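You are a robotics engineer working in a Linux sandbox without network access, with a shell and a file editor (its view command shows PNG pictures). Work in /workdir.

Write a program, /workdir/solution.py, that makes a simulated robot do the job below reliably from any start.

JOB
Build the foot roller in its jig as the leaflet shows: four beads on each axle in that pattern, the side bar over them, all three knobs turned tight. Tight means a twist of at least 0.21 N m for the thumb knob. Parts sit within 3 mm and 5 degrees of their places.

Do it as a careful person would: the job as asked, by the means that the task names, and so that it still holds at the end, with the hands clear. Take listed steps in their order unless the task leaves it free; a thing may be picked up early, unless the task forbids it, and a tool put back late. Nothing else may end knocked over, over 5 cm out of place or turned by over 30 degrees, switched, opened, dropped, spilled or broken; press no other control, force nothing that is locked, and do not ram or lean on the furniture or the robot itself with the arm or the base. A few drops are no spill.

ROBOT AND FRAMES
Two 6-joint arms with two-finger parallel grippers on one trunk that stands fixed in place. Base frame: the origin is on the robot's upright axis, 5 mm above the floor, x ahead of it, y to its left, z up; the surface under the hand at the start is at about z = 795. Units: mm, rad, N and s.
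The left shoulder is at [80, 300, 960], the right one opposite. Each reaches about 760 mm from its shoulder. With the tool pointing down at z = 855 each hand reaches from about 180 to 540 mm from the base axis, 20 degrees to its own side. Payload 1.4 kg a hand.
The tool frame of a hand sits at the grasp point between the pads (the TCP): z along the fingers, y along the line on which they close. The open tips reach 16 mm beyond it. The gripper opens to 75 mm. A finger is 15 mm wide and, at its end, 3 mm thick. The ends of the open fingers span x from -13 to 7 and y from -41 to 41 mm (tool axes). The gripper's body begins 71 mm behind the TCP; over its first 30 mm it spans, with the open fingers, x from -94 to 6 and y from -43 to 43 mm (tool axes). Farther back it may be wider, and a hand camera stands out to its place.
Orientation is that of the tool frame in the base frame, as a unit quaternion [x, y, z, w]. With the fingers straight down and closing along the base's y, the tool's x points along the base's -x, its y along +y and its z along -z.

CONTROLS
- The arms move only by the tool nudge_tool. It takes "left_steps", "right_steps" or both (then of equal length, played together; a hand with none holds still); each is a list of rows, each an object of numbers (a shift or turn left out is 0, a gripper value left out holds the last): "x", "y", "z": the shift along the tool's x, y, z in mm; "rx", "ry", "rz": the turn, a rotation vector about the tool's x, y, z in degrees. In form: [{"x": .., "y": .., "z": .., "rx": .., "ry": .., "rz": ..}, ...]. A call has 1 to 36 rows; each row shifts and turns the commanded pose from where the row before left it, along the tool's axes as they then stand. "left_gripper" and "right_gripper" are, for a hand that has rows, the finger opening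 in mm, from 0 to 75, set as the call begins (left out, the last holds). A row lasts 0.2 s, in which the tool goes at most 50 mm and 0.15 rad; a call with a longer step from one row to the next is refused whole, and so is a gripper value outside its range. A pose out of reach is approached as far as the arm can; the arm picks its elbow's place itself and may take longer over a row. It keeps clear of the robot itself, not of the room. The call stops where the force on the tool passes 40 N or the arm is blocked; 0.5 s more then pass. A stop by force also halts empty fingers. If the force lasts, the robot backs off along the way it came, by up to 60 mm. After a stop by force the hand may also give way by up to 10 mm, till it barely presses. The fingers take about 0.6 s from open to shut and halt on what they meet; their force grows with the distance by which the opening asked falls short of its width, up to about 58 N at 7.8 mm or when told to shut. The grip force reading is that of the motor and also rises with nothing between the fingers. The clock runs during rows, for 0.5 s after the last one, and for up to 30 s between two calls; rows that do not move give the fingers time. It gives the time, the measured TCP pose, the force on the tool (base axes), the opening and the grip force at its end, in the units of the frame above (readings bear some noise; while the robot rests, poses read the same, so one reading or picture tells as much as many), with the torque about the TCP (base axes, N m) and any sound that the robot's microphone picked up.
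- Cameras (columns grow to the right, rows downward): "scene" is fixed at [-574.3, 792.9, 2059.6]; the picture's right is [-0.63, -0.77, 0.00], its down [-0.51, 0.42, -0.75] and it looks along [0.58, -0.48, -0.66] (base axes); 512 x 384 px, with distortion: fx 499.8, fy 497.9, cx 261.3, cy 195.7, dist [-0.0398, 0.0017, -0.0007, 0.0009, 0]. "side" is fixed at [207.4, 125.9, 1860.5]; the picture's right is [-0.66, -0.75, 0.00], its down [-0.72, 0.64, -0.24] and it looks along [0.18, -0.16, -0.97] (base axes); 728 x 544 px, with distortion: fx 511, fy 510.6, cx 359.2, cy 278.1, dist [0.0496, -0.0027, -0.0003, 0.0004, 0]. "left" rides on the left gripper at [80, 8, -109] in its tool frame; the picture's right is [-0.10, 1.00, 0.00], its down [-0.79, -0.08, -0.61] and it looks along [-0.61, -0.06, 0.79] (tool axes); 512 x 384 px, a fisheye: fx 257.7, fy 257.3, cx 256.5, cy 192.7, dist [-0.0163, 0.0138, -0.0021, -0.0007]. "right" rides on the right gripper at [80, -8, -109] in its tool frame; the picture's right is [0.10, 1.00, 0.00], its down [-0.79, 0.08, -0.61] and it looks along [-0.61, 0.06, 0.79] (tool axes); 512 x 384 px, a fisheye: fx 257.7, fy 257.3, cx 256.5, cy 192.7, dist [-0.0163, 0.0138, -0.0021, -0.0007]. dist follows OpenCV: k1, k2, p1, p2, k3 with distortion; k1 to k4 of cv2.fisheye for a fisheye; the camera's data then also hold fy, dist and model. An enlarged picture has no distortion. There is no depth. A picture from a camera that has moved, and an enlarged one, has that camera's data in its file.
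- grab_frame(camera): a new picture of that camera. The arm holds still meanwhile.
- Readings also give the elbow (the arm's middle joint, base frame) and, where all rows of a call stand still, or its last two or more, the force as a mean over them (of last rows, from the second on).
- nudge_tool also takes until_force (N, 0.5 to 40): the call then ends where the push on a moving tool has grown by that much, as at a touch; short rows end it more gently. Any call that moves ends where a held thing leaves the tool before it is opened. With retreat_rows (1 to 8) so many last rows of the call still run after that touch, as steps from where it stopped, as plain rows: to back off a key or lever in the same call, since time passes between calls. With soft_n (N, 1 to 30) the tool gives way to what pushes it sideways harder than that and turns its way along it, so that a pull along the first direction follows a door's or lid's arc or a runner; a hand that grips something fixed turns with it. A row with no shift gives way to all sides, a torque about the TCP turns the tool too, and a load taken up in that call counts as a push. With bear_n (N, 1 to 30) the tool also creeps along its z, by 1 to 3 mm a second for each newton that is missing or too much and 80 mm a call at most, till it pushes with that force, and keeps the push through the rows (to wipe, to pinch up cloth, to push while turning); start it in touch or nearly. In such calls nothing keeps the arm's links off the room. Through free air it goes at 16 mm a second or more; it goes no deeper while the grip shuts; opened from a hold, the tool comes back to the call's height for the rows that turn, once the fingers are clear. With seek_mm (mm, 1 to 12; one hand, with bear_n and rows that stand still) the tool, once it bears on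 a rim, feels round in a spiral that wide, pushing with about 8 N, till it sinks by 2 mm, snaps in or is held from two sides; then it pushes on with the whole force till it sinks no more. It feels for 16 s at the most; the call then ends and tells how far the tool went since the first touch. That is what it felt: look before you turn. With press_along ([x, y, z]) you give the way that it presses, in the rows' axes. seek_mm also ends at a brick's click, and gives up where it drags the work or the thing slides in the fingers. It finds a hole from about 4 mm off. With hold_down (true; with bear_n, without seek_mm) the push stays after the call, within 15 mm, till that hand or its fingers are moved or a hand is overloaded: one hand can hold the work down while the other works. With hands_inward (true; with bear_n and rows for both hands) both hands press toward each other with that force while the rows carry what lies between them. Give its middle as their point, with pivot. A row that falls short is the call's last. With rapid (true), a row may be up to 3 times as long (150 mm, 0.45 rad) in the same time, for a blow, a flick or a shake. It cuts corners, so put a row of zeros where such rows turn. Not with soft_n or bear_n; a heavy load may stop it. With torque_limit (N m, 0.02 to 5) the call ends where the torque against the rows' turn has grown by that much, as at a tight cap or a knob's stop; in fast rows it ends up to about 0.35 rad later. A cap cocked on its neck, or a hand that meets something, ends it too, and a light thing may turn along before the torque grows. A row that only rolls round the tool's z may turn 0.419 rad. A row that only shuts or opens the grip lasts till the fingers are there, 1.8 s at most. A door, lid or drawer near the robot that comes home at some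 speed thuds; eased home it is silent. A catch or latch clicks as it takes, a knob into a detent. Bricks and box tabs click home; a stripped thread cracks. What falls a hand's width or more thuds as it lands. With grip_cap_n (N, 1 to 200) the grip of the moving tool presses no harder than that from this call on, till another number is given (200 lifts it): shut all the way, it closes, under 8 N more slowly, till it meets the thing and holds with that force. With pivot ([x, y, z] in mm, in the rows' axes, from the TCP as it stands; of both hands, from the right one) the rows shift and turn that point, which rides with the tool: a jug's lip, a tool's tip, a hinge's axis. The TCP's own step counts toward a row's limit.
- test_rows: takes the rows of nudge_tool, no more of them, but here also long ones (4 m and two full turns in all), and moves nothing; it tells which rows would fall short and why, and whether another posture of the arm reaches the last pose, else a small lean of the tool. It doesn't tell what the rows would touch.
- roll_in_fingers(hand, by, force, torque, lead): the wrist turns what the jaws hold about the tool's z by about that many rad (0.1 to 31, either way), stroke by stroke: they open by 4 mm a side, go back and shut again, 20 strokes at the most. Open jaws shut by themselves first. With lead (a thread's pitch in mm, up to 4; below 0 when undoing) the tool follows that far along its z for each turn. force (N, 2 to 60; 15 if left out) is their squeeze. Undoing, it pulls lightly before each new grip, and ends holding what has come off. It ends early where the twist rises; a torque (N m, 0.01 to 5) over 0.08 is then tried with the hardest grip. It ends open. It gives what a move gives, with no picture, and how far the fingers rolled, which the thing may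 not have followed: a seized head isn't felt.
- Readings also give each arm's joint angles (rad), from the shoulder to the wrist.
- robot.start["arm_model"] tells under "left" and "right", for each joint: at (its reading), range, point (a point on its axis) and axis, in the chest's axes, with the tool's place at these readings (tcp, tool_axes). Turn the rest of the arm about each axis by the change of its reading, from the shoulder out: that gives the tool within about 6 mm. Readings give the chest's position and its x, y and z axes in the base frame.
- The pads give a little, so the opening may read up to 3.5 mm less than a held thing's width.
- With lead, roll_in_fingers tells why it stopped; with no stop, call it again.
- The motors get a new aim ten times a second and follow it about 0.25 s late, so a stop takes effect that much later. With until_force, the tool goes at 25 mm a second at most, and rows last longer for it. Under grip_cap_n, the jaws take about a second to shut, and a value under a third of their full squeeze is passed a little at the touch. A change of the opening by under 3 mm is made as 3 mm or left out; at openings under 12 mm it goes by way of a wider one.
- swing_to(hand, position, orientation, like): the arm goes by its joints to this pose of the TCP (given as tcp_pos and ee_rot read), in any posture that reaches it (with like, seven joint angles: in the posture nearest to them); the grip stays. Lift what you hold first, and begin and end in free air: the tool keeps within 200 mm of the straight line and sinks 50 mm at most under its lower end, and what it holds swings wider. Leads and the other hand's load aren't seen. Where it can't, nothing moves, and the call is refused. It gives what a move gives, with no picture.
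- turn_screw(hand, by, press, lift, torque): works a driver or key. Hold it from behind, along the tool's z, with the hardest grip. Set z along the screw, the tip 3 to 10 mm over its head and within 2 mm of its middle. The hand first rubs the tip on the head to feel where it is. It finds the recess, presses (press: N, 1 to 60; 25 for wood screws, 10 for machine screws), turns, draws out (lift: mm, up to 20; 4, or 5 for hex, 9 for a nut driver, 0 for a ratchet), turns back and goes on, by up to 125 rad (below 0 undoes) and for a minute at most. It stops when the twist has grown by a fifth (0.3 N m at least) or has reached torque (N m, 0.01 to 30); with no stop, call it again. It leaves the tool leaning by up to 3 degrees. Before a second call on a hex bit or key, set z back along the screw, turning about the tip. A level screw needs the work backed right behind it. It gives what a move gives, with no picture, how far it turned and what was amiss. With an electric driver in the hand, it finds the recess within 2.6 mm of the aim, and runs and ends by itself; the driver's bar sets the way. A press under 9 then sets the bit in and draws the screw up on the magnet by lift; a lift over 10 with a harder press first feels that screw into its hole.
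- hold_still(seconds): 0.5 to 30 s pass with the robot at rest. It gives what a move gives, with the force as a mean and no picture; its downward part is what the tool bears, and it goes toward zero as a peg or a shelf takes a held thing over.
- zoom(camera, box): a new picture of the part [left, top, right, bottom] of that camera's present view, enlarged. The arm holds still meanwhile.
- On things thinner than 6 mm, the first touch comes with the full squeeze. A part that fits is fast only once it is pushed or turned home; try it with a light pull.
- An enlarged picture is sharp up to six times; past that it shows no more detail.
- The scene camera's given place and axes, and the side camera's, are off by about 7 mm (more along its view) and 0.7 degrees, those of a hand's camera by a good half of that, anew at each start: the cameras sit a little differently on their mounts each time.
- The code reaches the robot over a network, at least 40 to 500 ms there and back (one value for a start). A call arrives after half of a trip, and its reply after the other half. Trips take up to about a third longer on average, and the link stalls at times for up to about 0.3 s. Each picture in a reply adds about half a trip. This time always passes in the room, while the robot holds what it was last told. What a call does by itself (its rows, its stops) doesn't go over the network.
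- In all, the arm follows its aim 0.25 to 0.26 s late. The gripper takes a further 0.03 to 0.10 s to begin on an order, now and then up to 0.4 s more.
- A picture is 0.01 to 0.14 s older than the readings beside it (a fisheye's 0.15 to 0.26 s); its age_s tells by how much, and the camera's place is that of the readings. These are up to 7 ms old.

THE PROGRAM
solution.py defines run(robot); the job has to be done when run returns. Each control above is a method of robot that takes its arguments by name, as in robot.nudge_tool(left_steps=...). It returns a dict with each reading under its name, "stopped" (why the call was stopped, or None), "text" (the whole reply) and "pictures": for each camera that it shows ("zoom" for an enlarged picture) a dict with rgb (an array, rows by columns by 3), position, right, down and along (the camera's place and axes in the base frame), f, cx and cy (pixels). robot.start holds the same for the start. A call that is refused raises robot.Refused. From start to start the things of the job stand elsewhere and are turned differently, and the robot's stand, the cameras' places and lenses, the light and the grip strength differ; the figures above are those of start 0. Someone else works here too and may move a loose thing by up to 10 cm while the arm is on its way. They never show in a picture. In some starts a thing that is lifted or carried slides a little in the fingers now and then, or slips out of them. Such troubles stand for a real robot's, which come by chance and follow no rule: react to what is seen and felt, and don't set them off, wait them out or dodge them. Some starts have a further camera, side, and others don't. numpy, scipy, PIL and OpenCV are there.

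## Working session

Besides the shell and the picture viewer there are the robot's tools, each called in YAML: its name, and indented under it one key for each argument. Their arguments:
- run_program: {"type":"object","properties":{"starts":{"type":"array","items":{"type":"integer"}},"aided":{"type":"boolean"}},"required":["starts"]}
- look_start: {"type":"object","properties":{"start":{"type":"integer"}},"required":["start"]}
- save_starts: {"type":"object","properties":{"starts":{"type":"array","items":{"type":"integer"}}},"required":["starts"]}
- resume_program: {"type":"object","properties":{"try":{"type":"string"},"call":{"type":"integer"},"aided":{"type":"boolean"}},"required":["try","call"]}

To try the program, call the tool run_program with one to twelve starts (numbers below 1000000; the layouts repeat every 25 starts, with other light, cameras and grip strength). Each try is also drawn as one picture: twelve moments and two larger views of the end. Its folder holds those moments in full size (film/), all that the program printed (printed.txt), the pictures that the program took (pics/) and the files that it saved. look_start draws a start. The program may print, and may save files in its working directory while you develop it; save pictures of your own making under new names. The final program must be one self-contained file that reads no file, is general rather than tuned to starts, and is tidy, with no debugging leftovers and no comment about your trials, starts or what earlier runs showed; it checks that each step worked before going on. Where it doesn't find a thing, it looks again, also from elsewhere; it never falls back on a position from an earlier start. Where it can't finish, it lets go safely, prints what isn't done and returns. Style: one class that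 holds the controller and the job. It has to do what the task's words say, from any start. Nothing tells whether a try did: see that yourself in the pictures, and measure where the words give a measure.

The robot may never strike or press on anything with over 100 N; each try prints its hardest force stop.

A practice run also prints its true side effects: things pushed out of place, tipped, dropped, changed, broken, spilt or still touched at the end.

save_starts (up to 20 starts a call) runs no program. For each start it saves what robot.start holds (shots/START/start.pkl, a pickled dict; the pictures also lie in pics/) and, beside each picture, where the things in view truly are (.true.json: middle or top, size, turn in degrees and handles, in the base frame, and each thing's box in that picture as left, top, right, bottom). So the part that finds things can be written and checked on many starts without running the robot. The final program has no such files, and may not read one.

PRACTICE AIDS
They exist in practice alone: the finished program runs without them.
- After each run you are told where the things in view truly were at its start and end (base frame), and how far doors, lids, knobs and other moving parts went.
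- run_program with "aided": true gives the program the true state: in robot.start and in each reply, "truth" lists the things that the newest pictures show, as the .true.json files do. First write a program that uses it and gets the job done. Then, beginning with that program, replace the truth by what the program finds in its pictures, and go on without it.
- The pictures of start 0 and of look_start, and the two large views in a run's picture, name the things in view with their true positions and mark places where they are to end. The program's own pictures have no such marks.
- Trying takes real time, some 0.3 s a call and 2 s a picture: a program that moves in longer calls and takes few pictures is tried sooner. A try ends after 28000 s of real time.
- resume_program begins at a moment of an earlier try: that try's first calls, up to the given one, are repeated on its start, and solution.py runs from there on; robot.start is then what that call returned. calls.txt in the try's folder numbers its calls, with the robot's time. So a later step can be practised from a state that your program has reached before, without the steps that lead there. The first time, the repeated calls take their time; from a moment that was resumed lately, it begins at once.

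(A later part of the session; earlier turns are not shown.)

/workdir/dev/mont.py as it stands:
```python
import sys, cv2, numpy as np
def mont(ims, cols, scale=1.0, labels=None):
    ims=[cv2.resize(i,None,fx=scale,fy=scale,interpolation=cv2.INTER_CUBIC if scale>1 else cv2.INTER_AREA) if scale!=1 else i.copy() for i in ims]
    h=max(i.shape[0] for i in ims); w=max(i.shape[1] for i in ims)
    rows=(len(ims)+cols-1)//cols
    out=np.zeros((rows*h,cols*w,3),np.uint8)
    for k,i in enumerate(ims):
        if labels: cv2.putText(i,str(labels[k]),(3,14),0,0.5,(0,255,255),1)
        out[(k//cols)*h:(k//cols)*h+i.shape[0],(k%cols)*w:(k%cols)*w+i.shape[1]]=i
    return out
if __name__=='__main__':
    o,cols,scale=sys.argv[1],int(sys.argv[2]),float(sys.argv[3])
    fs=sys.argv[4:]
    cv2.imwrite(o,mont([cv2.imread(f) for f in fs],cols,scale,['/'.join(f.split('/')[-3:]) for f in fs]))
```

```bash
cd /workdir && cat src/d_find.py src/e_plan.py
```

```text
# ---------------------------------------------------------------- finding things

CELL = 2.0
GROUND = np.stack(np.meshgrid(np.arange(160, 800, CELL), np.arange(-640, 640, CELL), 0, indexing="ij"), -1)[:, :, 0]
MAT = 9.0


def plan_view(view, height, image):
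    """An image of a view spread out on a level plane, and how far each cell of it can be trusted."""
    coarse = cv2.resize(GROUND, None, fx=0.25, fy=0.25) + height * EZ
    sight = view.pose[:3, 3] - coarse
    trust = np.maximum(unit(sight)[..., 2] - 0.4, 1e-4) ** 1.5 * 400 / norm(sight)
    fine = cv2.resize(np.dstack([project(view, coarse), trust]).astype(np.float32), None, fx=4, fy=4)
    return sample(image, fine[..., :2]), fine[..., 2] * sample(view.open, fine[..., :2])


def plan(views, height):
    """The tones of a level plane, blended from all views; NaN where none shows it."""
    tones, trust = map(np.array, zip(*(plan_view(view, height, view.tones) for view in views)))
    return np.einsum("nijk,nij->ijk", tones, trust) / np.where(trust.any(axis=0), trust.sum(axis=0), np.nan)[..., None]


def dark_spots(views, height, radius):
    """How much darker than its surroundings a disc at that height is, over the ground."""
    total, weight = 0, 0.1
    disc = cv2.getStructuringElement(cv2.MORPH_ELLIPSE, (int(3 * radius / CELL) | 1,) * 2)
    for view in views:
        tones, trust = plan_view(view, height, view.tones)
        trust = cv2.erode(trust, np.ones((int(radius) | 1,) * 2))
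        light = cv2.GaussianBlur(tones[..., 0], (0, 0), 0.3 * radius / CELL)
        total += trust * np.sqrt(np.clip(cv2.morphologyEx(light, cv2.MORPH_BLACKHAT, disc), 0, 0.5))
        weight += trust
    return cv2.GaussianBlur(total / weight, (0, 0), 0.3 * radius / CELL)


def peaks(chart, count, apart):
    """The cells of the highest local maxima."""
    cells = np.argwhere((chart == ndimage.maximum_filter(chart, int(2 * apart / CELL))) & (chart > 0.05))
    return [tuple(cell) for cell in cells[np.argsort(-chart[tuple(cells.T)])[:count]]]


def best_views(views, point, count):
    """The nearest views that show a point, steep ones first."""
    showing = [view for view in views if sample(view.open, project(view, point + 8 * np.eye(3))).all()]
    return sorted(showing, key=lambda v: norm(v.pose[:3, 3] - point) ** 2 / max(v.pose[2, 3] - point[2], 20))[:count]


def best_fit(shape, poses, views, spread, reaches=(8, 6, 5, 4, 3, 2, 1.5, 1), **more):
    fits = [fit(Record(shape=shape, pose=pose), views, spread, reaches, **more) for pose in poses]
    return max(fits, key=lambda found: found.score)


def leanings(angles, count):
    """Turns that tip the vertical by each angle toward so many sides."""
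    sides = [rot(EZ * 2 * np.pi * i / count)[:, 0] for i in range(count)]
    return [rot(side * angle * DEG) for angle in angles for side in (sides if angle % 180 else sides[:1])]


def tones_within(thing, views):
    ring = apply(thing.pose, [0.27 * thing.shape.width * turn[:, 2] + 4 * EZ for turn in leanings([90], 12)])
    tones = [np.median(sample(view.tones, project(view, ring)), axis=0) for view in views]
    return np.median(tones, axis=0)


def bead_kind(thing, views):
    _, redness, yellowness = tones_within(thing, views)
    return KNOBBLY if redness - yellowness > 0.8 else SMOOTH if redness > yellowness else GROOVED


def distinct(things):
    """The best of things that share a place."""
    kept = []
    for thing in sorted(things, key=lambda t: -t.score):
        if all(thing_distance(other, thing.pose[:3, 3]) > 6 for other in kept):
            kept.append(thing)
    return kept


def find_beads(views, allowed, count):
    """Beads by their dark bores, and the pink ones also by their colour."""
    heights = np.array([25, 30, 35])
    charts = np.array([dark_spots(views, height, 6.6) for height in heights])
    pink = cv2.GaussianBlur(np.nan_to_num(plan(views, 20) @ [0, 1, -1]), (0, 0), 5) - 0.5
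    hints = [(GROUND[cell] + heights[charts[(..., *cell)].argmax()] * EZ, 12)
             for cell in peaks(charts.max(axis=0) * allowed, count, 12)]
    hints += [(GROUND[cell] + 20 * EZ, 0) for cell in peaks(pink * allowed, count // 5, 20)]
    beads = []
    for point, over_middle in hints:
        near = best_views(views, point, 6)
        if len(near) >= 2:
            starts = [rigid(turn, point - over_middle * turn[:, 2]) for turn in leanings([0, 23], 6)]
            bead = best_fit(GROOVED, starts, near[:4], [0.3] * 3 + [4] * 3)
            beads.append(best_fit(bead_kind(bead, near), [bead.pose], near, [0.3] * 3 + [4] * 3, (3, 2, 1.5, 1)))
    return beads


def find_knobs(views, allowed, count):
    knobs = []
    for cell in peaks(np.maximum(dark_spots(views, 12, 14), dark_spots(views, 23, 14)) * allowed, count, 12):
        near = best_views(views, GROUND[cell] + 18 * EZ, 6)
        if len(near) >= 2:
            starts = [rigid(turn, GROUND[cell] + 20 * EZ - 3 * turn[:, 2]) for turn in leanings([0, 60, 110, 180], 6)]
            knobs.append(best_fit(KNOB, starts, near, [0.5] * 3 + [6] * 3))
    return knobs


def rod_chart(views):
    """How much each cell of the ground looks like the foot of an upright axle."""
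    total, weight = 0, 2
    for view in views:
        pixels = np.mgrid[:view.rgb.shape[1], :view.rgb.shape[0]].T
        up = unit(project(view, apply(view.pose, sight_lines(view, pixels)) + 0.01 * EZ) - pixels)
        along, across = (norm(sample(view.tones, pixels + way) - sample(view.tones, pixels - way)) ** 2
                         for way in (up, up[..., ::-1] * [1, -1]))
        upright = np.float32(np.maximum(across - 3 * along, 0) / (across + 0.004))
        edges, trust = zip(*(plan_view(view, height, upright) for height in range(40, 125, 12)))
        sight = (GROUND - view.pose[:3, 3]) * [1, 1, 0]
        trust = (np.min(trust, axis=0) > 0) * (abs(norm(sight) - 280) < 200)
        aside = 6 * unit(np.cross(EZ, sight))
        sides = [sample(np.mean(edges, axis=0), (GROUND - GROUND[0, 0] + way)[..., 1::-1] / CELL) for way in (aside, -aside)]
        total += trust * np.minimum(*sides)
        weight += trust
    return total / weight


def slab_places(views, marks, count):
    """Likely poses of a wooden slab, by its outline against the mat and by three marks in a row on it."""
    warmth = np.nan_to_num(plan(views, MAT + 18)[..., 1:].sum(axis=2), nan=0.3)
    marks = cv2.dilate(marks, np.ones((3, 3)))
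    patch = GROUND[:109, :109] - GROUND[54, 54]
    turns = [rot(EZ * yaw * DEG) for yaw in range(0, 180, 3)]
    charts = []
    for turn in turns:
        depth = thing_distance(Record(shape=BAR, pose=rigid(turn)), patch)
        inside, outside = depth < 0, (depth > 0) & (depth < 12)
        row = [np.roll(marks, np.round(x * turn[:2, 0] / CELL).astype(int), (0, 1)) for x in AXLES]
        charts.append(0.3 * cv2.filter2D(warmth, -1, inside / inside.sum() - outside / outside.sum())
                      + (np.min(row, axis=0) + np.mean(row, axis=0)) / 2 - cv2.filter2D(marks, -1, inside / inside.sum()))
    best = np.argmax(charts, axis=0)
    return [rigid(turns[best[cell]], GROUND[cell]) for cell in peaks(np.max(charts, axis=0), count, 20)]


def find_frame(views):
    frames = [best_fit(FRAME, [shifted(place, (MAT + 16) * EZ)], best_views(views, place[:3, 3] + 80 * EZ, 8),
                       [0.01, 0.01, 0.1, 8, 8, 2]) for place in slab_places(views, rod_chart(views), 8)]
    return max(frames, key=lambda frame: frame.score, default=None)


def find_bars(views):
    holes = np.maximum(dark_spots(views, MAT + 15, 3.5), dark_spots(views, MAT + 23, 3.5))
    starts = [rigid(shift=(x, 0, MAT + z)) for x in (-7, 0, 7) for z in (8, 16)]
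    return [best_fit(BAR, [place @ start for start in starts], best_views(views, place[:3, 3], 6),
                     [0.1] * 3 + [6] * 3, most=150) for place in slab_places(views, holes, 4)]


def find_mat(views, frame):
    """How far inside the edge of the grey mat round the jig each cell of the ground lies."""
    warmth = plan(views, MAT)[..., 1:].sum(axis=2)
    away = norm((GROUND - frame.pose[:3, 3] + 70 * EX)[..., :2] / [110, 250])
    grey = (warmth < (np.nanpercentile(warmth[away < 1], 30) + np.nanmedian(warmth[away > 1.6])) / 2) & (away < 2.2)
    patches, _ = ndimage.label(ndimage.binary_opening(grey, iterations=4))
    cells = np.argwhere(patches == np.bincount(patches[away < 1])[1:].argmax() + 1)
    middle, size, angle = cv2.minAreaRect(GROUND[tuple(cells.T)][:, :2].astype(np.float32))
    return np.min(np.divide(size, 2) - abs((GROUND - [*middle, 0]) @ rot(EZ * angle * DEG))[..., :2], axis=2)


def chart_at(chart, points):
    cells = np.clip(np.round((points - GROUND[0, 0])[..., :2] / CELL), 0, np.array(chart.shape) - 1).astype(int)
    return chart[cells[..., 0], cells[..., 1]]


def find_clutter(spots, mat, things):
    """Points on and under whatever else stands on the table."""
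    spots = spots[(spots[:, 2] > 18) & (spots[:, 2] < 125) & (chart_at(mat, spots) < 0) & (spots[:, 0] > 250)]
    spots = spots[np.min([thing_distance(thing, spots) for thing in things], axis=0) > 10]
    spots = spots[np.sum(norm(spots[:, None] - spots) < 25, axis=1) >= 3]
    return np.vstack([spots * [1, 1, part] for part in (1, 0.75, 0.5, 0.25)])


# ---------------------------------------------------------------- planning

LEANS = [-30, -15, 0, 15, 30, 35, 40, 45, 50, 55, 60, 65, 70, 75, 90, 105, 120, 135]
HOVER = 55
# How far each joint usually lands from where a small step should take it.
JOINT_SCATTER = np.array([1.6, 4, 6, 4, 3, 3]) / 1000


def floor_at(room, points):
    return np.where(chart_at(room.mat, points) > -6, MAT, 0)


def clearance(room, arm, q, gap):
    """How far the hand, its load and the forearm stay from everything in the room."""
    pose, joints, _ = chain(arm, true_joints(arm, q, np.zeros(6)))
    seat = shoulder_seat(arm)
    tool = seat @ pose
    local = apply(inv(tool), room.points[norm(room.points - apply(tool, -70 * EZ)) < 220])
    least = np.minimum(finger_distance(local, gap), body_distance(local) - 3).min(initial=60)
    if room.load:
        least = min(least, thing_distance(room.load, local).min(initial=60))
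    body = apply(tool, hand_outline(gap)[8:])
    links = apply(seat, np.vstack([np.linspace(joints[2], joints[3], 9), joints[4]]))
    tall = room.points[room.points[:, 2] > links[:, 2].min() - 70][::4]
    return min(least, np.min(body[:, 2] - floor_at(room, body)) - 2, norm(tall[:, None] - links).min(initial=200) - 42)


def posture_cost(arm, q):
    """Grows as joints near their limits and as the arm straightens."""
    spare = np.r_[q - arm.limits[:, 0], arm.limits[:, 1] - q, (q[2] - arm.bend - 0.2) / 2]
    return 20 * np.sum(np.maximum(0.25 - spare, 0)) + 0.7 * (abs(q[4]) + abs(q[5]))


def grip_at(shape, spin, lean, along):
    """Where the tool is, in a thing's own axes, when it holds the thing."""
    turn = tool_turn(spin, lean * DEG)
    return rigid(turn, shape.waist * EZ - along * rot(EZ * spin)[:, 0] - 5 * turn[:, 2])


def spins_of(shape):
    return np.arange(0, 360, 180 if shape is BAR else 10) * DEG


def grasps(room, arms, thing):
    """For each arm and way of holding, the best pose in which the hand can take a thing or set it down."""
    shape, best = thing.shape, {}
    leans = LEANS + [lean - 180 for lean in LEANS]
    for spin, lean, along in product(spins_of(shape), leans, (0, 30, 50, 70) if shape is BAR else (0,)):
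        tool = thing.pose @ grip_at(shape, spin, lean, along)
        if tool[2, 2] > -0.2 or abs(tool[2, 1]) > 0.55:
            continue
        gap, up = shape.width + 14, unit(EZ - tool[2, 1] * tool[:3, 1])
        tips = apply(tool, hand_outline(gap)[:8])
        rise = max(np.max(floor_at(room, tips) + 4 - tips[:, 2]) / up[2], 0)
        tool = shifted(tool, rise * up)
        if rise > shape.leeway or body_distance(apply(inv(tool) @ thing.pose, shape.skin)).min() < 6:
            continue
        for arm in arms:
            merit = 12
            for height in (0, 20, HOVER):
                q = motor_joints(arm, shifted(tool, height * up))
                merit = -1 if q is None else min(merit, clearance(room, arm, q, gap))
                if merit < room.margin:
                    break
            else:
                merit -= 0.7 * rise + posture_cost(arm, q) + along / 25
                hold = arm.name, wrap(lean, shape.flip), along
                if hold not in best or merit > best[hold].merit:
                    best[hold] = Record(arm=arm, thing=thing, tool=tool, up=up, gap=gap, merit=merit)
    return best


def descents(room, arm, shape, grip, seat):
    """The turns about the axle in which an arm can bring a held thing down toward its seat, and how far."""
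    top = room.frame.pose[2, 3] + STUD_TOP + shape.foot - seat[2, 3]
    needed = max(top - 44, 0)
    heights = np.linspace(top + 8, 0, int(top / 9) + 2)
    ways = []
    for spin in spins_of(shape):
        goal = seat @ rigid(rot(EZ * spin))
        lowest, cost = np.inf, 0
        for height in heights:
            q = motor_joints(arm, shifted(goal, height * EZ) @ grip)
            spare = -1 if q is None else clearance(room, arm, q, shape.width + 9)
            if spare < 3:
                break
            lowest, cost = height, max(cost, posture_cost(arm, q) + (height >= needed) * max(8 - spare, 0))
        if lowest <= needed:
            ways.append(Record(goal=goal, spin=spin, top=top, lowest=lowest, merit=12 - cost - lowest / 6))
    return ways


def lifted(arm, q, height):
    """A posture raised from the shoulder until the hand is that high."""
    q = q.copy()
    while apply(true_pose(arm, q, arm.slack), hand_outline(40))[:, 2].min() < height and q[1] > arm.limits[1, 0] + 0.1:
        q[1] -= 0.02
    return q


def between(arm, start, goal, reach):
    """Postures from start to goal, so close that the tool goes about that far from one to the next."""
    poses = [chain(arm, q)[0] for q in np.linspace(start, goal, 5)]
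    steps = 4 * np.array([difference(a, b) for a, b in zip(poses, poses[1:])])
    count = max(333 * norm(steps[:, :3]).max(), norm(steps[:, 3:]).max()) / reach
    return list(np.linspace(start, goal, int(count) + 2)[1:])


def route(room, arm, goal, gap):
    """The lowest way to a posture that keeps well clear of everything, or else the clearest."""
    ends = [(true_pose(arm, q, arm.slack), clearance(room, arm, q, gap)) for q in (arm.joints, goal)]
    routes = []
    for height in (70, 130, 190, 215, 260):
        stops = [arm.joints, lifted(arm, arm.joints, height), lifted(arm, goal, height), goal]
        lack = 0
        for q in (q for a, b in zip(stops, stops[1:]) for q in between(arm, a, b, 20)):
            tool = true_pose(arm, q, arm.slack)
            wanted = min([25] + [spare - 3 + 0.4 * norm((tool - end)[:2, 3]) for end, spare in ends])
            lack = max(lack, wanted - clearance(room, arm, q, gap), min(60, *(end[2, 3] for end, _ in ends)) - tool[2, 3])
        routes.append((lack, stops[1:]))
        if lack < 1:
            break
    return min(routes, key=lambda each: each[0])[1]


def trim_step(effects, miss):
    """The joint step that best removes a small miss; as joints stick and slip, few of them take part."""
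    options = []
    for used in product((0, 1), repeat=6):
        part = effects * used
        step = np.linalg.solve(part.T @ part + 100 * np.eye(6), part.T @ miss)
        options.append((10 * np.sum((miss - part @ step) ** 4) + np.sum((part * JOINT_SCATTER) ** 2), step))
    return min(options[1:], key=lambda each: each[0])[1]


def vantage(room, arm, point, blockers, rival=None):
    """A posture from which an arm's camera sees a point past the blockers, across a rival line of sight."""
    options = []
    seat = camera_seat(arm)
    for heading, lean, away in product(range(-120, 121, 15), (0, 15, 30, 45, 60), (220, 280, 340, 400)):
        turn = tool_turn(heading * DEG, lean * DEG)
        sight = turn @ rot(EY * 20 * DEG) @ seat[:3, 2]
        q = motor_joints(arm, rigid(turn, point - away * sight - turn @ seat[:3, 3]), margin=0.1)
        if q is not None and (point - (away - 150) * sight)[2] > 30:
            across = 0 if rival is None else abs(unit(sight[:2]) @ unit(rival[:2]))
            options.append((away / 50 + 10 * across + abs(lean - 40) / 20 + posture_cost(arm, q) / 2, q, sight))
    for _, q, sight in sorted(options, key=lambda each: each[0]):
        ray = point - sight * np.c_[70:200:10]
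        apart = norm(blockers[:, None] - apply(true_pose(arm, q, arm.slack), HAND_SKIN)).min()
        if apart > 70 and norm(blockers[:, None] - ray).min() > 18 and clearance(room, arm, q, arm.gap) > 25:
            return q
    return None
```

```bash
cd /workdir && cat src/f_job.py dev/x_dev.py dev/mk.sh dev/sv.py dev/lib.py
```

```text
# ---------------------------------------------------------------- the job

# Where the left hand looks from at first (x, y, height over the table, heading, lean); the right one mirrors it.
SURVEY = [(330, 420, 155, 20, -10), (330, 300, 135, 70, -15), (480, 340, 125, 60, 0), (500, 330, 125, 0, 15),
          (505, 330, 125, -85, 0), (440, 320, 135, -60, -10), (300, 300, 135, 0, -15), (300, 160, 135, -80, -10),
          (290, 150, 145, -10, -10), (300, 60, 155, 0, 0), (360, 90, 215, -35, 40), (490, 70, 245, 15, 45),
          (480, 120, 245, -75, 45), (480, 130, 300, -15, 42), (545, 230, 215, -5, 28), (390, 200, 205, -15, 20),
          (330, 360, 190, -30, 20)]
TABLE_GUESS = 795


class FootRollerJob:
    """Drives the two arms and builds the roller."""

    def __init__(self, robot):
        self.robot, self.reply = robot, robot.start
        self.arms = [make_arm(robot.start, name) for name in ("left", "right")]
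        self.lenses = robot.start["pictures"]
        self.things, self.built, self.frame = [], [], None

    # ------------------------------------------------------------ moving

    def note(self, reply):
        self.reply = reply
        for arm in self.arms:
            joints = read_joints(arm, reply)
            arm.slack = np.clip(arm.slack + (joints - arm.joints) / 0.0026, -1, 1)
            arm.joints, arm.gap = joints, reply[arm.name + "_finger_gap"]

    def play(self, arm, aims, gap=None, **options):
        """Sends joint aims as rows; tells whether they all ran."""
        if gap is not None:
            options[arm.name + "_gripper"] = float(gap)
        rows = []
        for goal in np.clip(aims, *(arm.limits + [0.004, -0.004]).T):
            for arm.aim in between(arm, arm.aim, goal, 46):
                command = chain(arm, arm.aim)[0]
                step, arm.command = inv(arm.command) @ command, command
                values = np.r_[step[:3, 3], rotvec(step[:3, :3]) / DEG].tolist()
                rows.append(dict(zip(("x", "y", "z", "rx", "ry", "rz"), values)))
        for first in range(0, len(rows), 36):
            self.note(self.robot.nudge_tool(**{arm.name + "_steps": rows[first:first + 36]}, **options))
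            if self.reply["stopped"] or "out of reach" in self.reply["text"]:
                self.anchor(arm)
                return False
        return True

    def anchor(self, arm):
        """Sets the arm's command anew where the arm is, as rows count from a command that a stop leaves unknown."""
        arm.aim = aim_for(arm, arm.joints, 0)
        arm.command = chain(arm, arm.aim)[0]
        self.note(self.robot.swing_to(hand=arm.name, position=arm.command[:3, 3].tolist(),
                                      orientation=Rotation.from_matrix(arm.command[:3, :3]).as_quat().tolist(),
                                      like=list(self.reply[arm.name + "_joint angles"])))

    def relax(self, arm, rows=1, **options):
        """Stays, and no longer pushes against anything."""
        return self.play(arm, [aim_for(arm, arm.joints, 0)] * rows, **options)

    def room(self, arm=None, without=None):
        """What an arm has to keep clear of."""
        things = [thing for thing in self.things + self.built + [self.frame] if thing is not without]
        points = [apply(thing.pose, thing.shape.skin) for thing in things] + [self.clutter]
        points += [PEDESTAL + each.base * [1, 1, 0] for each in self.arms]
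        points += [apply(tool_pose(other), HAND_SKIN) for other in self.arms if arm and other is not arm]
        return Record(points=np.vstack(points), mat=self.mat, frame=self.frame, load=arm and arm.load, margin=2)

    def travel(self, arm, goal, gap=None):
        """Goes over whatever is in the way to a posture."""
        stops = route(self.room(arm), arm, goal, max(arm.gap, gap or 0))
        aims, last = [], arm.joints
        for stop, reach in zip(stops, (25, 38, 18)):
            if norm(stop - last) > 0.002:
                way = np.clip((stop - last) / 0.01, -1, 1)
                aims += [aim_for(arm, q, way) for q in between(arm, last, stop, reach) + [stop]]
            last = stop
        return self.play(arm, aims + 3 * (aims[-1:] or [arm.aim]), gap)

    def glide(self, arm, goal, pace, pivot=(0, 0, 0), press=0.0, rest=2, **options):
        """Takes a point of the tool straight to where it is in the goal pose, so many mm a row."""
        handle = rigid(shift=pivot)
        start = tool_pose(arm) @ handle
        step = difference(goal @ handle, start)
        aims, last, way = [], arm.joints, np.zeros(6)
        for part in np.linspace(0, 1, int(max(norm(step[3:]), 150 * norm(step[:3])) / pace) + 2)[1:]:
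            q = motor_joints(arm, stepped(start, part * step) @ inv(handle), arm.slack, margin=0)
            way, last = np.clip(way + (q - last) / 0.003, -1, 1), q
            aims.append(aim_for(arm, q + arm.faults[3] * abs(way) * (np.sign(way) - arm.slack), way, press))
        return self.play(arm, aims + aims[-1:] * rest, **options)

    def settle(self, arm, goal, tolerance, pivot=(0, 0, 0), tries=10):
        """Inches toward a pose until the turn and a point's shift are within tolerance; tells whether they are."""
        handle, kick = rigid(shift=pivot), np.full(6, 1.3)
        for left in range(tries, -1, -1):
            miss = difference(goal @ handle, tool_pose(arm) @ handle) / tolerance
            if abs(miss).max() < 1 or not left:
                return abs(miss).max() < 1
            start = arm.joints
            effects = joint_effects(arm, start, apply(chain(arm, start)[0], pivot)) / np.c_[tolerance]
            step = trim_step(effects, miss)
            way = np.sign(step)
            step += arm.faults[3] * abs(way) * (way - arm.slack)
            idle = 0.3 * arm.slack * (way == 0)
            if not self.play(arm, [aim_for(arm, start + step, way * push + idle) for push in (kick, 0.9)]):
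                return False
            kick = np.where(way * (arm.joints - start) < 0.3 * abs(step), kick + 0.25, kick)
            kick = np.where(way * (arm.joints - start) > abs(step) + 0.003, kick - 0.2, kick)

    def sink(self, arm, depth, pace=3, **options):
        """Lowers the hand from the shoulder alone, which keeps it true sideways; gives how far it went."""
        start, height = arm.joints, tool_pose(arm)[2, 3]
        shoulder = np.eye(6)[1]
        turn = -depth / joint_effects(arm, start, chain(arm, start)[0][:3, 3])[5, 1]
        turns = np.linspace(0, turn, int(abs(depth) / pace) + 2).tolist() + [turn]
        self.play(arm, [aim_for(arm, start + part * shoulder, np.sign(turn) * shoulder) for part in turns], **options)
        return height - tool_pose(arm)[2, 3]

    # ------------------------------------------------------------ looking

    def look(self, arm, point=None, radius=30):
        """A view from an arm's camera: the wide one, or one enlarged round a point."""
        if point is None:
            picture = self.robot.grab_frame(camera=arm.name)["pictures"][arm.name]
        else:
            wide = make_view(self.lenses[arm.name], arm)
            half = np.clip(wide.focal[0] * np.arctan(radius / norm(point - wide.pose[:3, 3])), 43, 170)
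            middle = np.clip(project(wide, point), half, np.array(wide.rgb.shape[1::-1]) - 1 - half)
            box = np.r_[middle - half, middle + half].astype(int).tolist()
            picture = self.robot.zoom(camera=arm.name, box=box)["pictures"]["zoom"]
        view = make_view(picture, arm)
        view.tones = tones_of(view.rgb, 0.6 if point is None else 1.1)
        view.open = np.pad(np.ones_like(view.rgb[4:-4, 4:-4, 0]), 4)
        view.hands = [(tool_pose(each), each.gap) for each in self.arms]
        return view

    def survey(self):
        """Looks over the table from many sides, and calibrates the arms on what they see."""
        views = []
        for arm in self.arms:
            self.play(arm, [solve_joints(arm, shifted(arm.command, [-30, 20 * arm.side, 80]))], gap=0)
        for arm in self.arms:
            for x, y, z, heading, lean in SURVEY:
                pose = rigid(tool_turn(heading * DEG * arm.side, lean * DEG), [x, y * arm.side, TABLE_GUESS + z])
                arm.park = solve_joints(arm, pose)
                self.play(arm, [arm.park] * 6)
                views.append(self.look(arm))
                mask_hand(views[-1], arm.mount, 6)
        spots, self.miss = calibrate(self.arms, views)
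        level = table_frame(spots, TABLE_GUESS)
        for arm in self.arms:
            arm.level = level
            for view in views:
                if view.hand == arm.name:
                    view.pose, view.hands = level @ view.pose, []
                    mask_hand(view, camera_seat(arm), 2.5)
        self.spots, self.views = apply(level, spots), views
        self.frame = find_frame(views)
        self.frame.pose = rigid(rot(EZ * bearing(self.frame.pose[:3, 0])), self.frame.pose[:3, 3])
        self.mat = find_mat(views, self.frame)
        allowed = (self.mat > -170) & (thing_distance(self.frame, GROUND + 20 * EZ) > 10)
        things = distinct(find_beads(views, allowed, 40) + find_knobs(views, allowed, 14) + find_bars(views))
        self.things = [thing for shape, count in ((GROOVED, 6), (KNOBBLY, 4), (SMOOTH, 2), (KNOB, 3), (BAR, 1))
                       for thing in [each for each in things if each.shape is shape][:count]]
        self.clutter = find_clutter(self.spots, self.mat, self.things)


import pickle, time, os, traceback, hashlib
np.set_printoptions(precision=2, suppress=True, linewidth=220)
SHAPES={x.name:x for x in (GROOVED,KNOBBLY,SMOOTH,KNOB,BAR,FRAME)}
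def TP(p,az,t): return rigid(tool_turn(az*DEG,t*DEG),p)
def slim(v): return Record(**{k:x for k,x in vars(v).items() if k not in ('tones',)})
def dd(a,b): x=difference(a,b); return '[%.1f %.1f %.1f | %.1f %.1f %.1f]'%(*(x[:3]/DEG),*x[3:])
class Pk(pickle.Pickler):
    def persistent_id(s,o): return o.name if isinstance(o,Record) and hasattr(o,'skin') else None
class Up(pickle.Unpickler):
    def persistent_load(s,n): return SHAPES[n]
def dump(o,p):
    with open(p,'wb') as f: Pk(f).dump(o)
def key_of(r): return hashlib.md5(repr([np.round(r[k],3).tolist() for k in ('left_tcp_pos','right_tcp_pos','left_joint angles')]).encode()).hexdigest()[:10]
class Dev(FootRollerJob):
    SKIP=('robot','reply','f','shots','data','moves','views','t0','resumed')
    def __init__(s, robot):
        s.f=open('log.txt','w'); s.shots=[]; s.data=[]; s.moves=[]; s.calls=0; s.tag=''; s.t0=time.time(); s.resumed=robot.start['clock']>0
        if s.resumed:
            s.robot,s.reply=robot,robot.start; vars(s).update(Up(open(open('/workdir/dev/resume.txt').read().strip(),'rb')).load())
            FootRollerJob.note(s,robot.start)
        else: super().__init__(robot)
        s.L,s.R=s.arms
    def state(s): return {k:v for k,v in vars(s).items() if k not in s.SKIP}
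    def checkpoint(s,name=''):
        st=s.state(); st['lenses']={k:{**v,'rgb':np.broadcast_to(np.zeros((1,1,0),np.uint8),(384,512,0))} for k,v in s.lenses.items()}
        dump(st,'ck_%d.pkl'%s.calls); s.say('CK',name)
    def survey(s):
        p='/workdir/dev/cache/%s.pkl'%key_of(s.robot.start)
        if CACHE and os.path.exists(p):
            st=Up(open(p,'rb')).load()
            for a,b in zip(s.arms,st['arms']):
                a.faults,a.level,a.park=b.faults,b.level,b.park
                s.play(a,[solve_joints(a,shifted(a.command,[-30,20*a.side,80]))]+[a.park]*4,gap=0)
            for k in ('things','frame','mat','clutter','spots'): setattr(s,k,st[k])
        else:
            s.tag='survey'; super().survey(); s.tag=''; dump(s.state(),p)
    def say(s,*a): print('[%d %.0f]'%(s.calls,s.reply['clock']),*a,file=s.f,flush=True)
    def note(s,o):
        s.calls+=1; before=[a.joints for a in s.arms]; super().note(o)
        s.moves.append((s.calls,s.tag,[(a.aim,a.joints,b,o[a.name+'_contact_force'],o[a.name+'_ft_torque'],a.gap) for a,b in zip(s.arms,before)]))
        if o['stopped']: s.say('STOP',o['stopped'])
        e=s.extra()
        if e: s.say('TEXT',e)
    def extra(s): return ' | '.join(x for x in s.reply['text'].split('\n') if not x.startswith(('left_','right_','chest','clock','right joints','left joints')))
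    def show(s,a,tag=''):
        h=a.name; s.say(tag,'at',tool_pose(a)[:3,3].round(1),'lag',np.round((a.aim-aim_for(a,a.joints,0))*1000).astype(int),'F',s.reply[h+'_contact_force'],'T',s.reply[h+'_ft_torque'],'g',a.gap,s.reply[h+'_grasp_force'])
    def look(s,*a,**k):
        v=super().look(*a,**k); s.calls+=1; v.tag=s.tag; v.call=s.calls; v.fits=[]; s.shots.append(v); return v
    def save(s):
        dump([slim(v) for v in s.shots],'views.pkl'); dump((s.arms,s.data,s.moves),'data.pkl')
CACHE=True
def run(robot):
    d=Dev(robot)
    try: main(d)
    except Exception: d.say(traceback.format_exc()); print(traceback.format_exc()[-300:])
    finally: d.save()
#!/bin/bash
cd /workdir; if [ -z "$1" ]; then cat src/*.py > solution.py; else cat src/*.py dev/x_dev.py dev/x_$1.py > solution.py; fi; python3 -c "import solution"
from lib import *
# usage: sv.py rundir cols scale sel...   (sel: tag, call number or a-b)
d='/workdir/runs/'+sys.argv[1]; V=ld(d+'/views.pkl'); sel=sys.argv[4:]
def want(v):
    if not sel: return v.tag!='survey'
    for x in sel:
        if x==v.tag or x==str(v.call): return True
        if '-' in x and x[0].isdigit() and int(x.split('-')[0])<=v.call<=int(x.split('-')[1]): return True
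V=[v for v in V if want(v)][:30]
ims=[draw(v,[] if os.environ.get('RAW') else getattr(v,'fits',[])) for v in V]
cv2.imwrite('/workdir/v/a.png',mont(ims,int(sys.argv[2]),float(sys.argv[3]),['%d %s %s'%(v.call,v.tag,' '.join('%.2f'%getattr(f,'score',0) for f in getattr(v,'fits',[]))) for v in V]))
import sys, pickle, glob, os
sys.path.insert(0,'/workdir/dev')
from mont import mont
def load_src(g, parts=None):
    for f in sorted(glob.glob('/workdir/src/*.py')):
        if parts is None or os.path.basename(f)[0] in parts:
            exec(compile(open(f).read(),f,'exec'),g)
load_src(globals())
np.set_printoptions(precision=2, suppress=True, linewidth=220)
def ld(p): return pickle.load(open(p,'rb'))
def bgr(v): return np.ascontiguousarray(v.rgb[:,:,::-1])
ALL=(0,1,3,5,8,12,15,18,19,20,22,23)
SH={'grooved roller bead':GROOVED,'knobbly roller bead':KNOBBLY,'smooth roller bead':SMOOTH,'thumb knob':KNOB,'roller side bar':BAR}
def dset(s):
    arms,sp,th,V=ld(f'/workdir/dev/d{s}.pkl'); M={}
    for v in V:
        v.tones=tones_of(v.rgb,1.1 if v.fisheye is None else .6)
        if v.tag=='survey':
            if v.hand not in M: mask_hand(v,camera_seat(arms[v.hand]),2.5); M[v.hand]=v.open
            v.open=M[v.hand]
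        else: v.open=np.pad(np.ones(np.array(v.rgb.shape[:2])-8,np.uint8),4)
        v.hands=[(v.tools[h],v.gaps[h]) for h in v.tools] if v.tag!='survey' else []
    return arms,sp,th,V
def draw(v,things,im=None,col=(0,255,0),others=(),k=1):
    if im is None: im=cv2.resize(bgr(v),None,fx=k,fy=k,interpolation=cv2.INTER_CUBIC)
    for t in things:
        p,_=visible_edges(t,v,others,600)
        for u in project(v,apply(t.pose,p)): cv2.circle(im,tuple(int(x) for x in np.clip(((u+.5)*k-.5)*16,-1e5,1e5)),16,col,-1,cv2.LINE_AA,4)
    return im
def tilt(T): return np.arccos(np.clip(T[2,2],-1,1))/DEG

def rviews(d):
    V=ld(d+'/views.pkl')
    for v in V: v.tones=tones_of(v.rgb,1.1 if v.fisheye is None else .6)
    return V
def untone(im): return np.clip(np.exp(np.nan_to_num(im)@np.linalg.inv(np.float32([[0.3, 1.5, 0], [0.5, -1.5, 1.5], [0.2, 0, -1.5]])))-20,0,255).astype(np.uint8)[:,:,::-1].copy()
def cellxy(p): return (int((p[1]+640)/2),int((p[0]-160)/2))
SHAPES={x.name:x for x in (GROOVED,KNOBBLY,SMOOTH,KNOB,BAR,FRAME)}
class Up(pickle.Unpickler):
    def persistent_load(s,n): return SHAPES[n]
def ld(p): return Up(open(p,'rb')).load()
```

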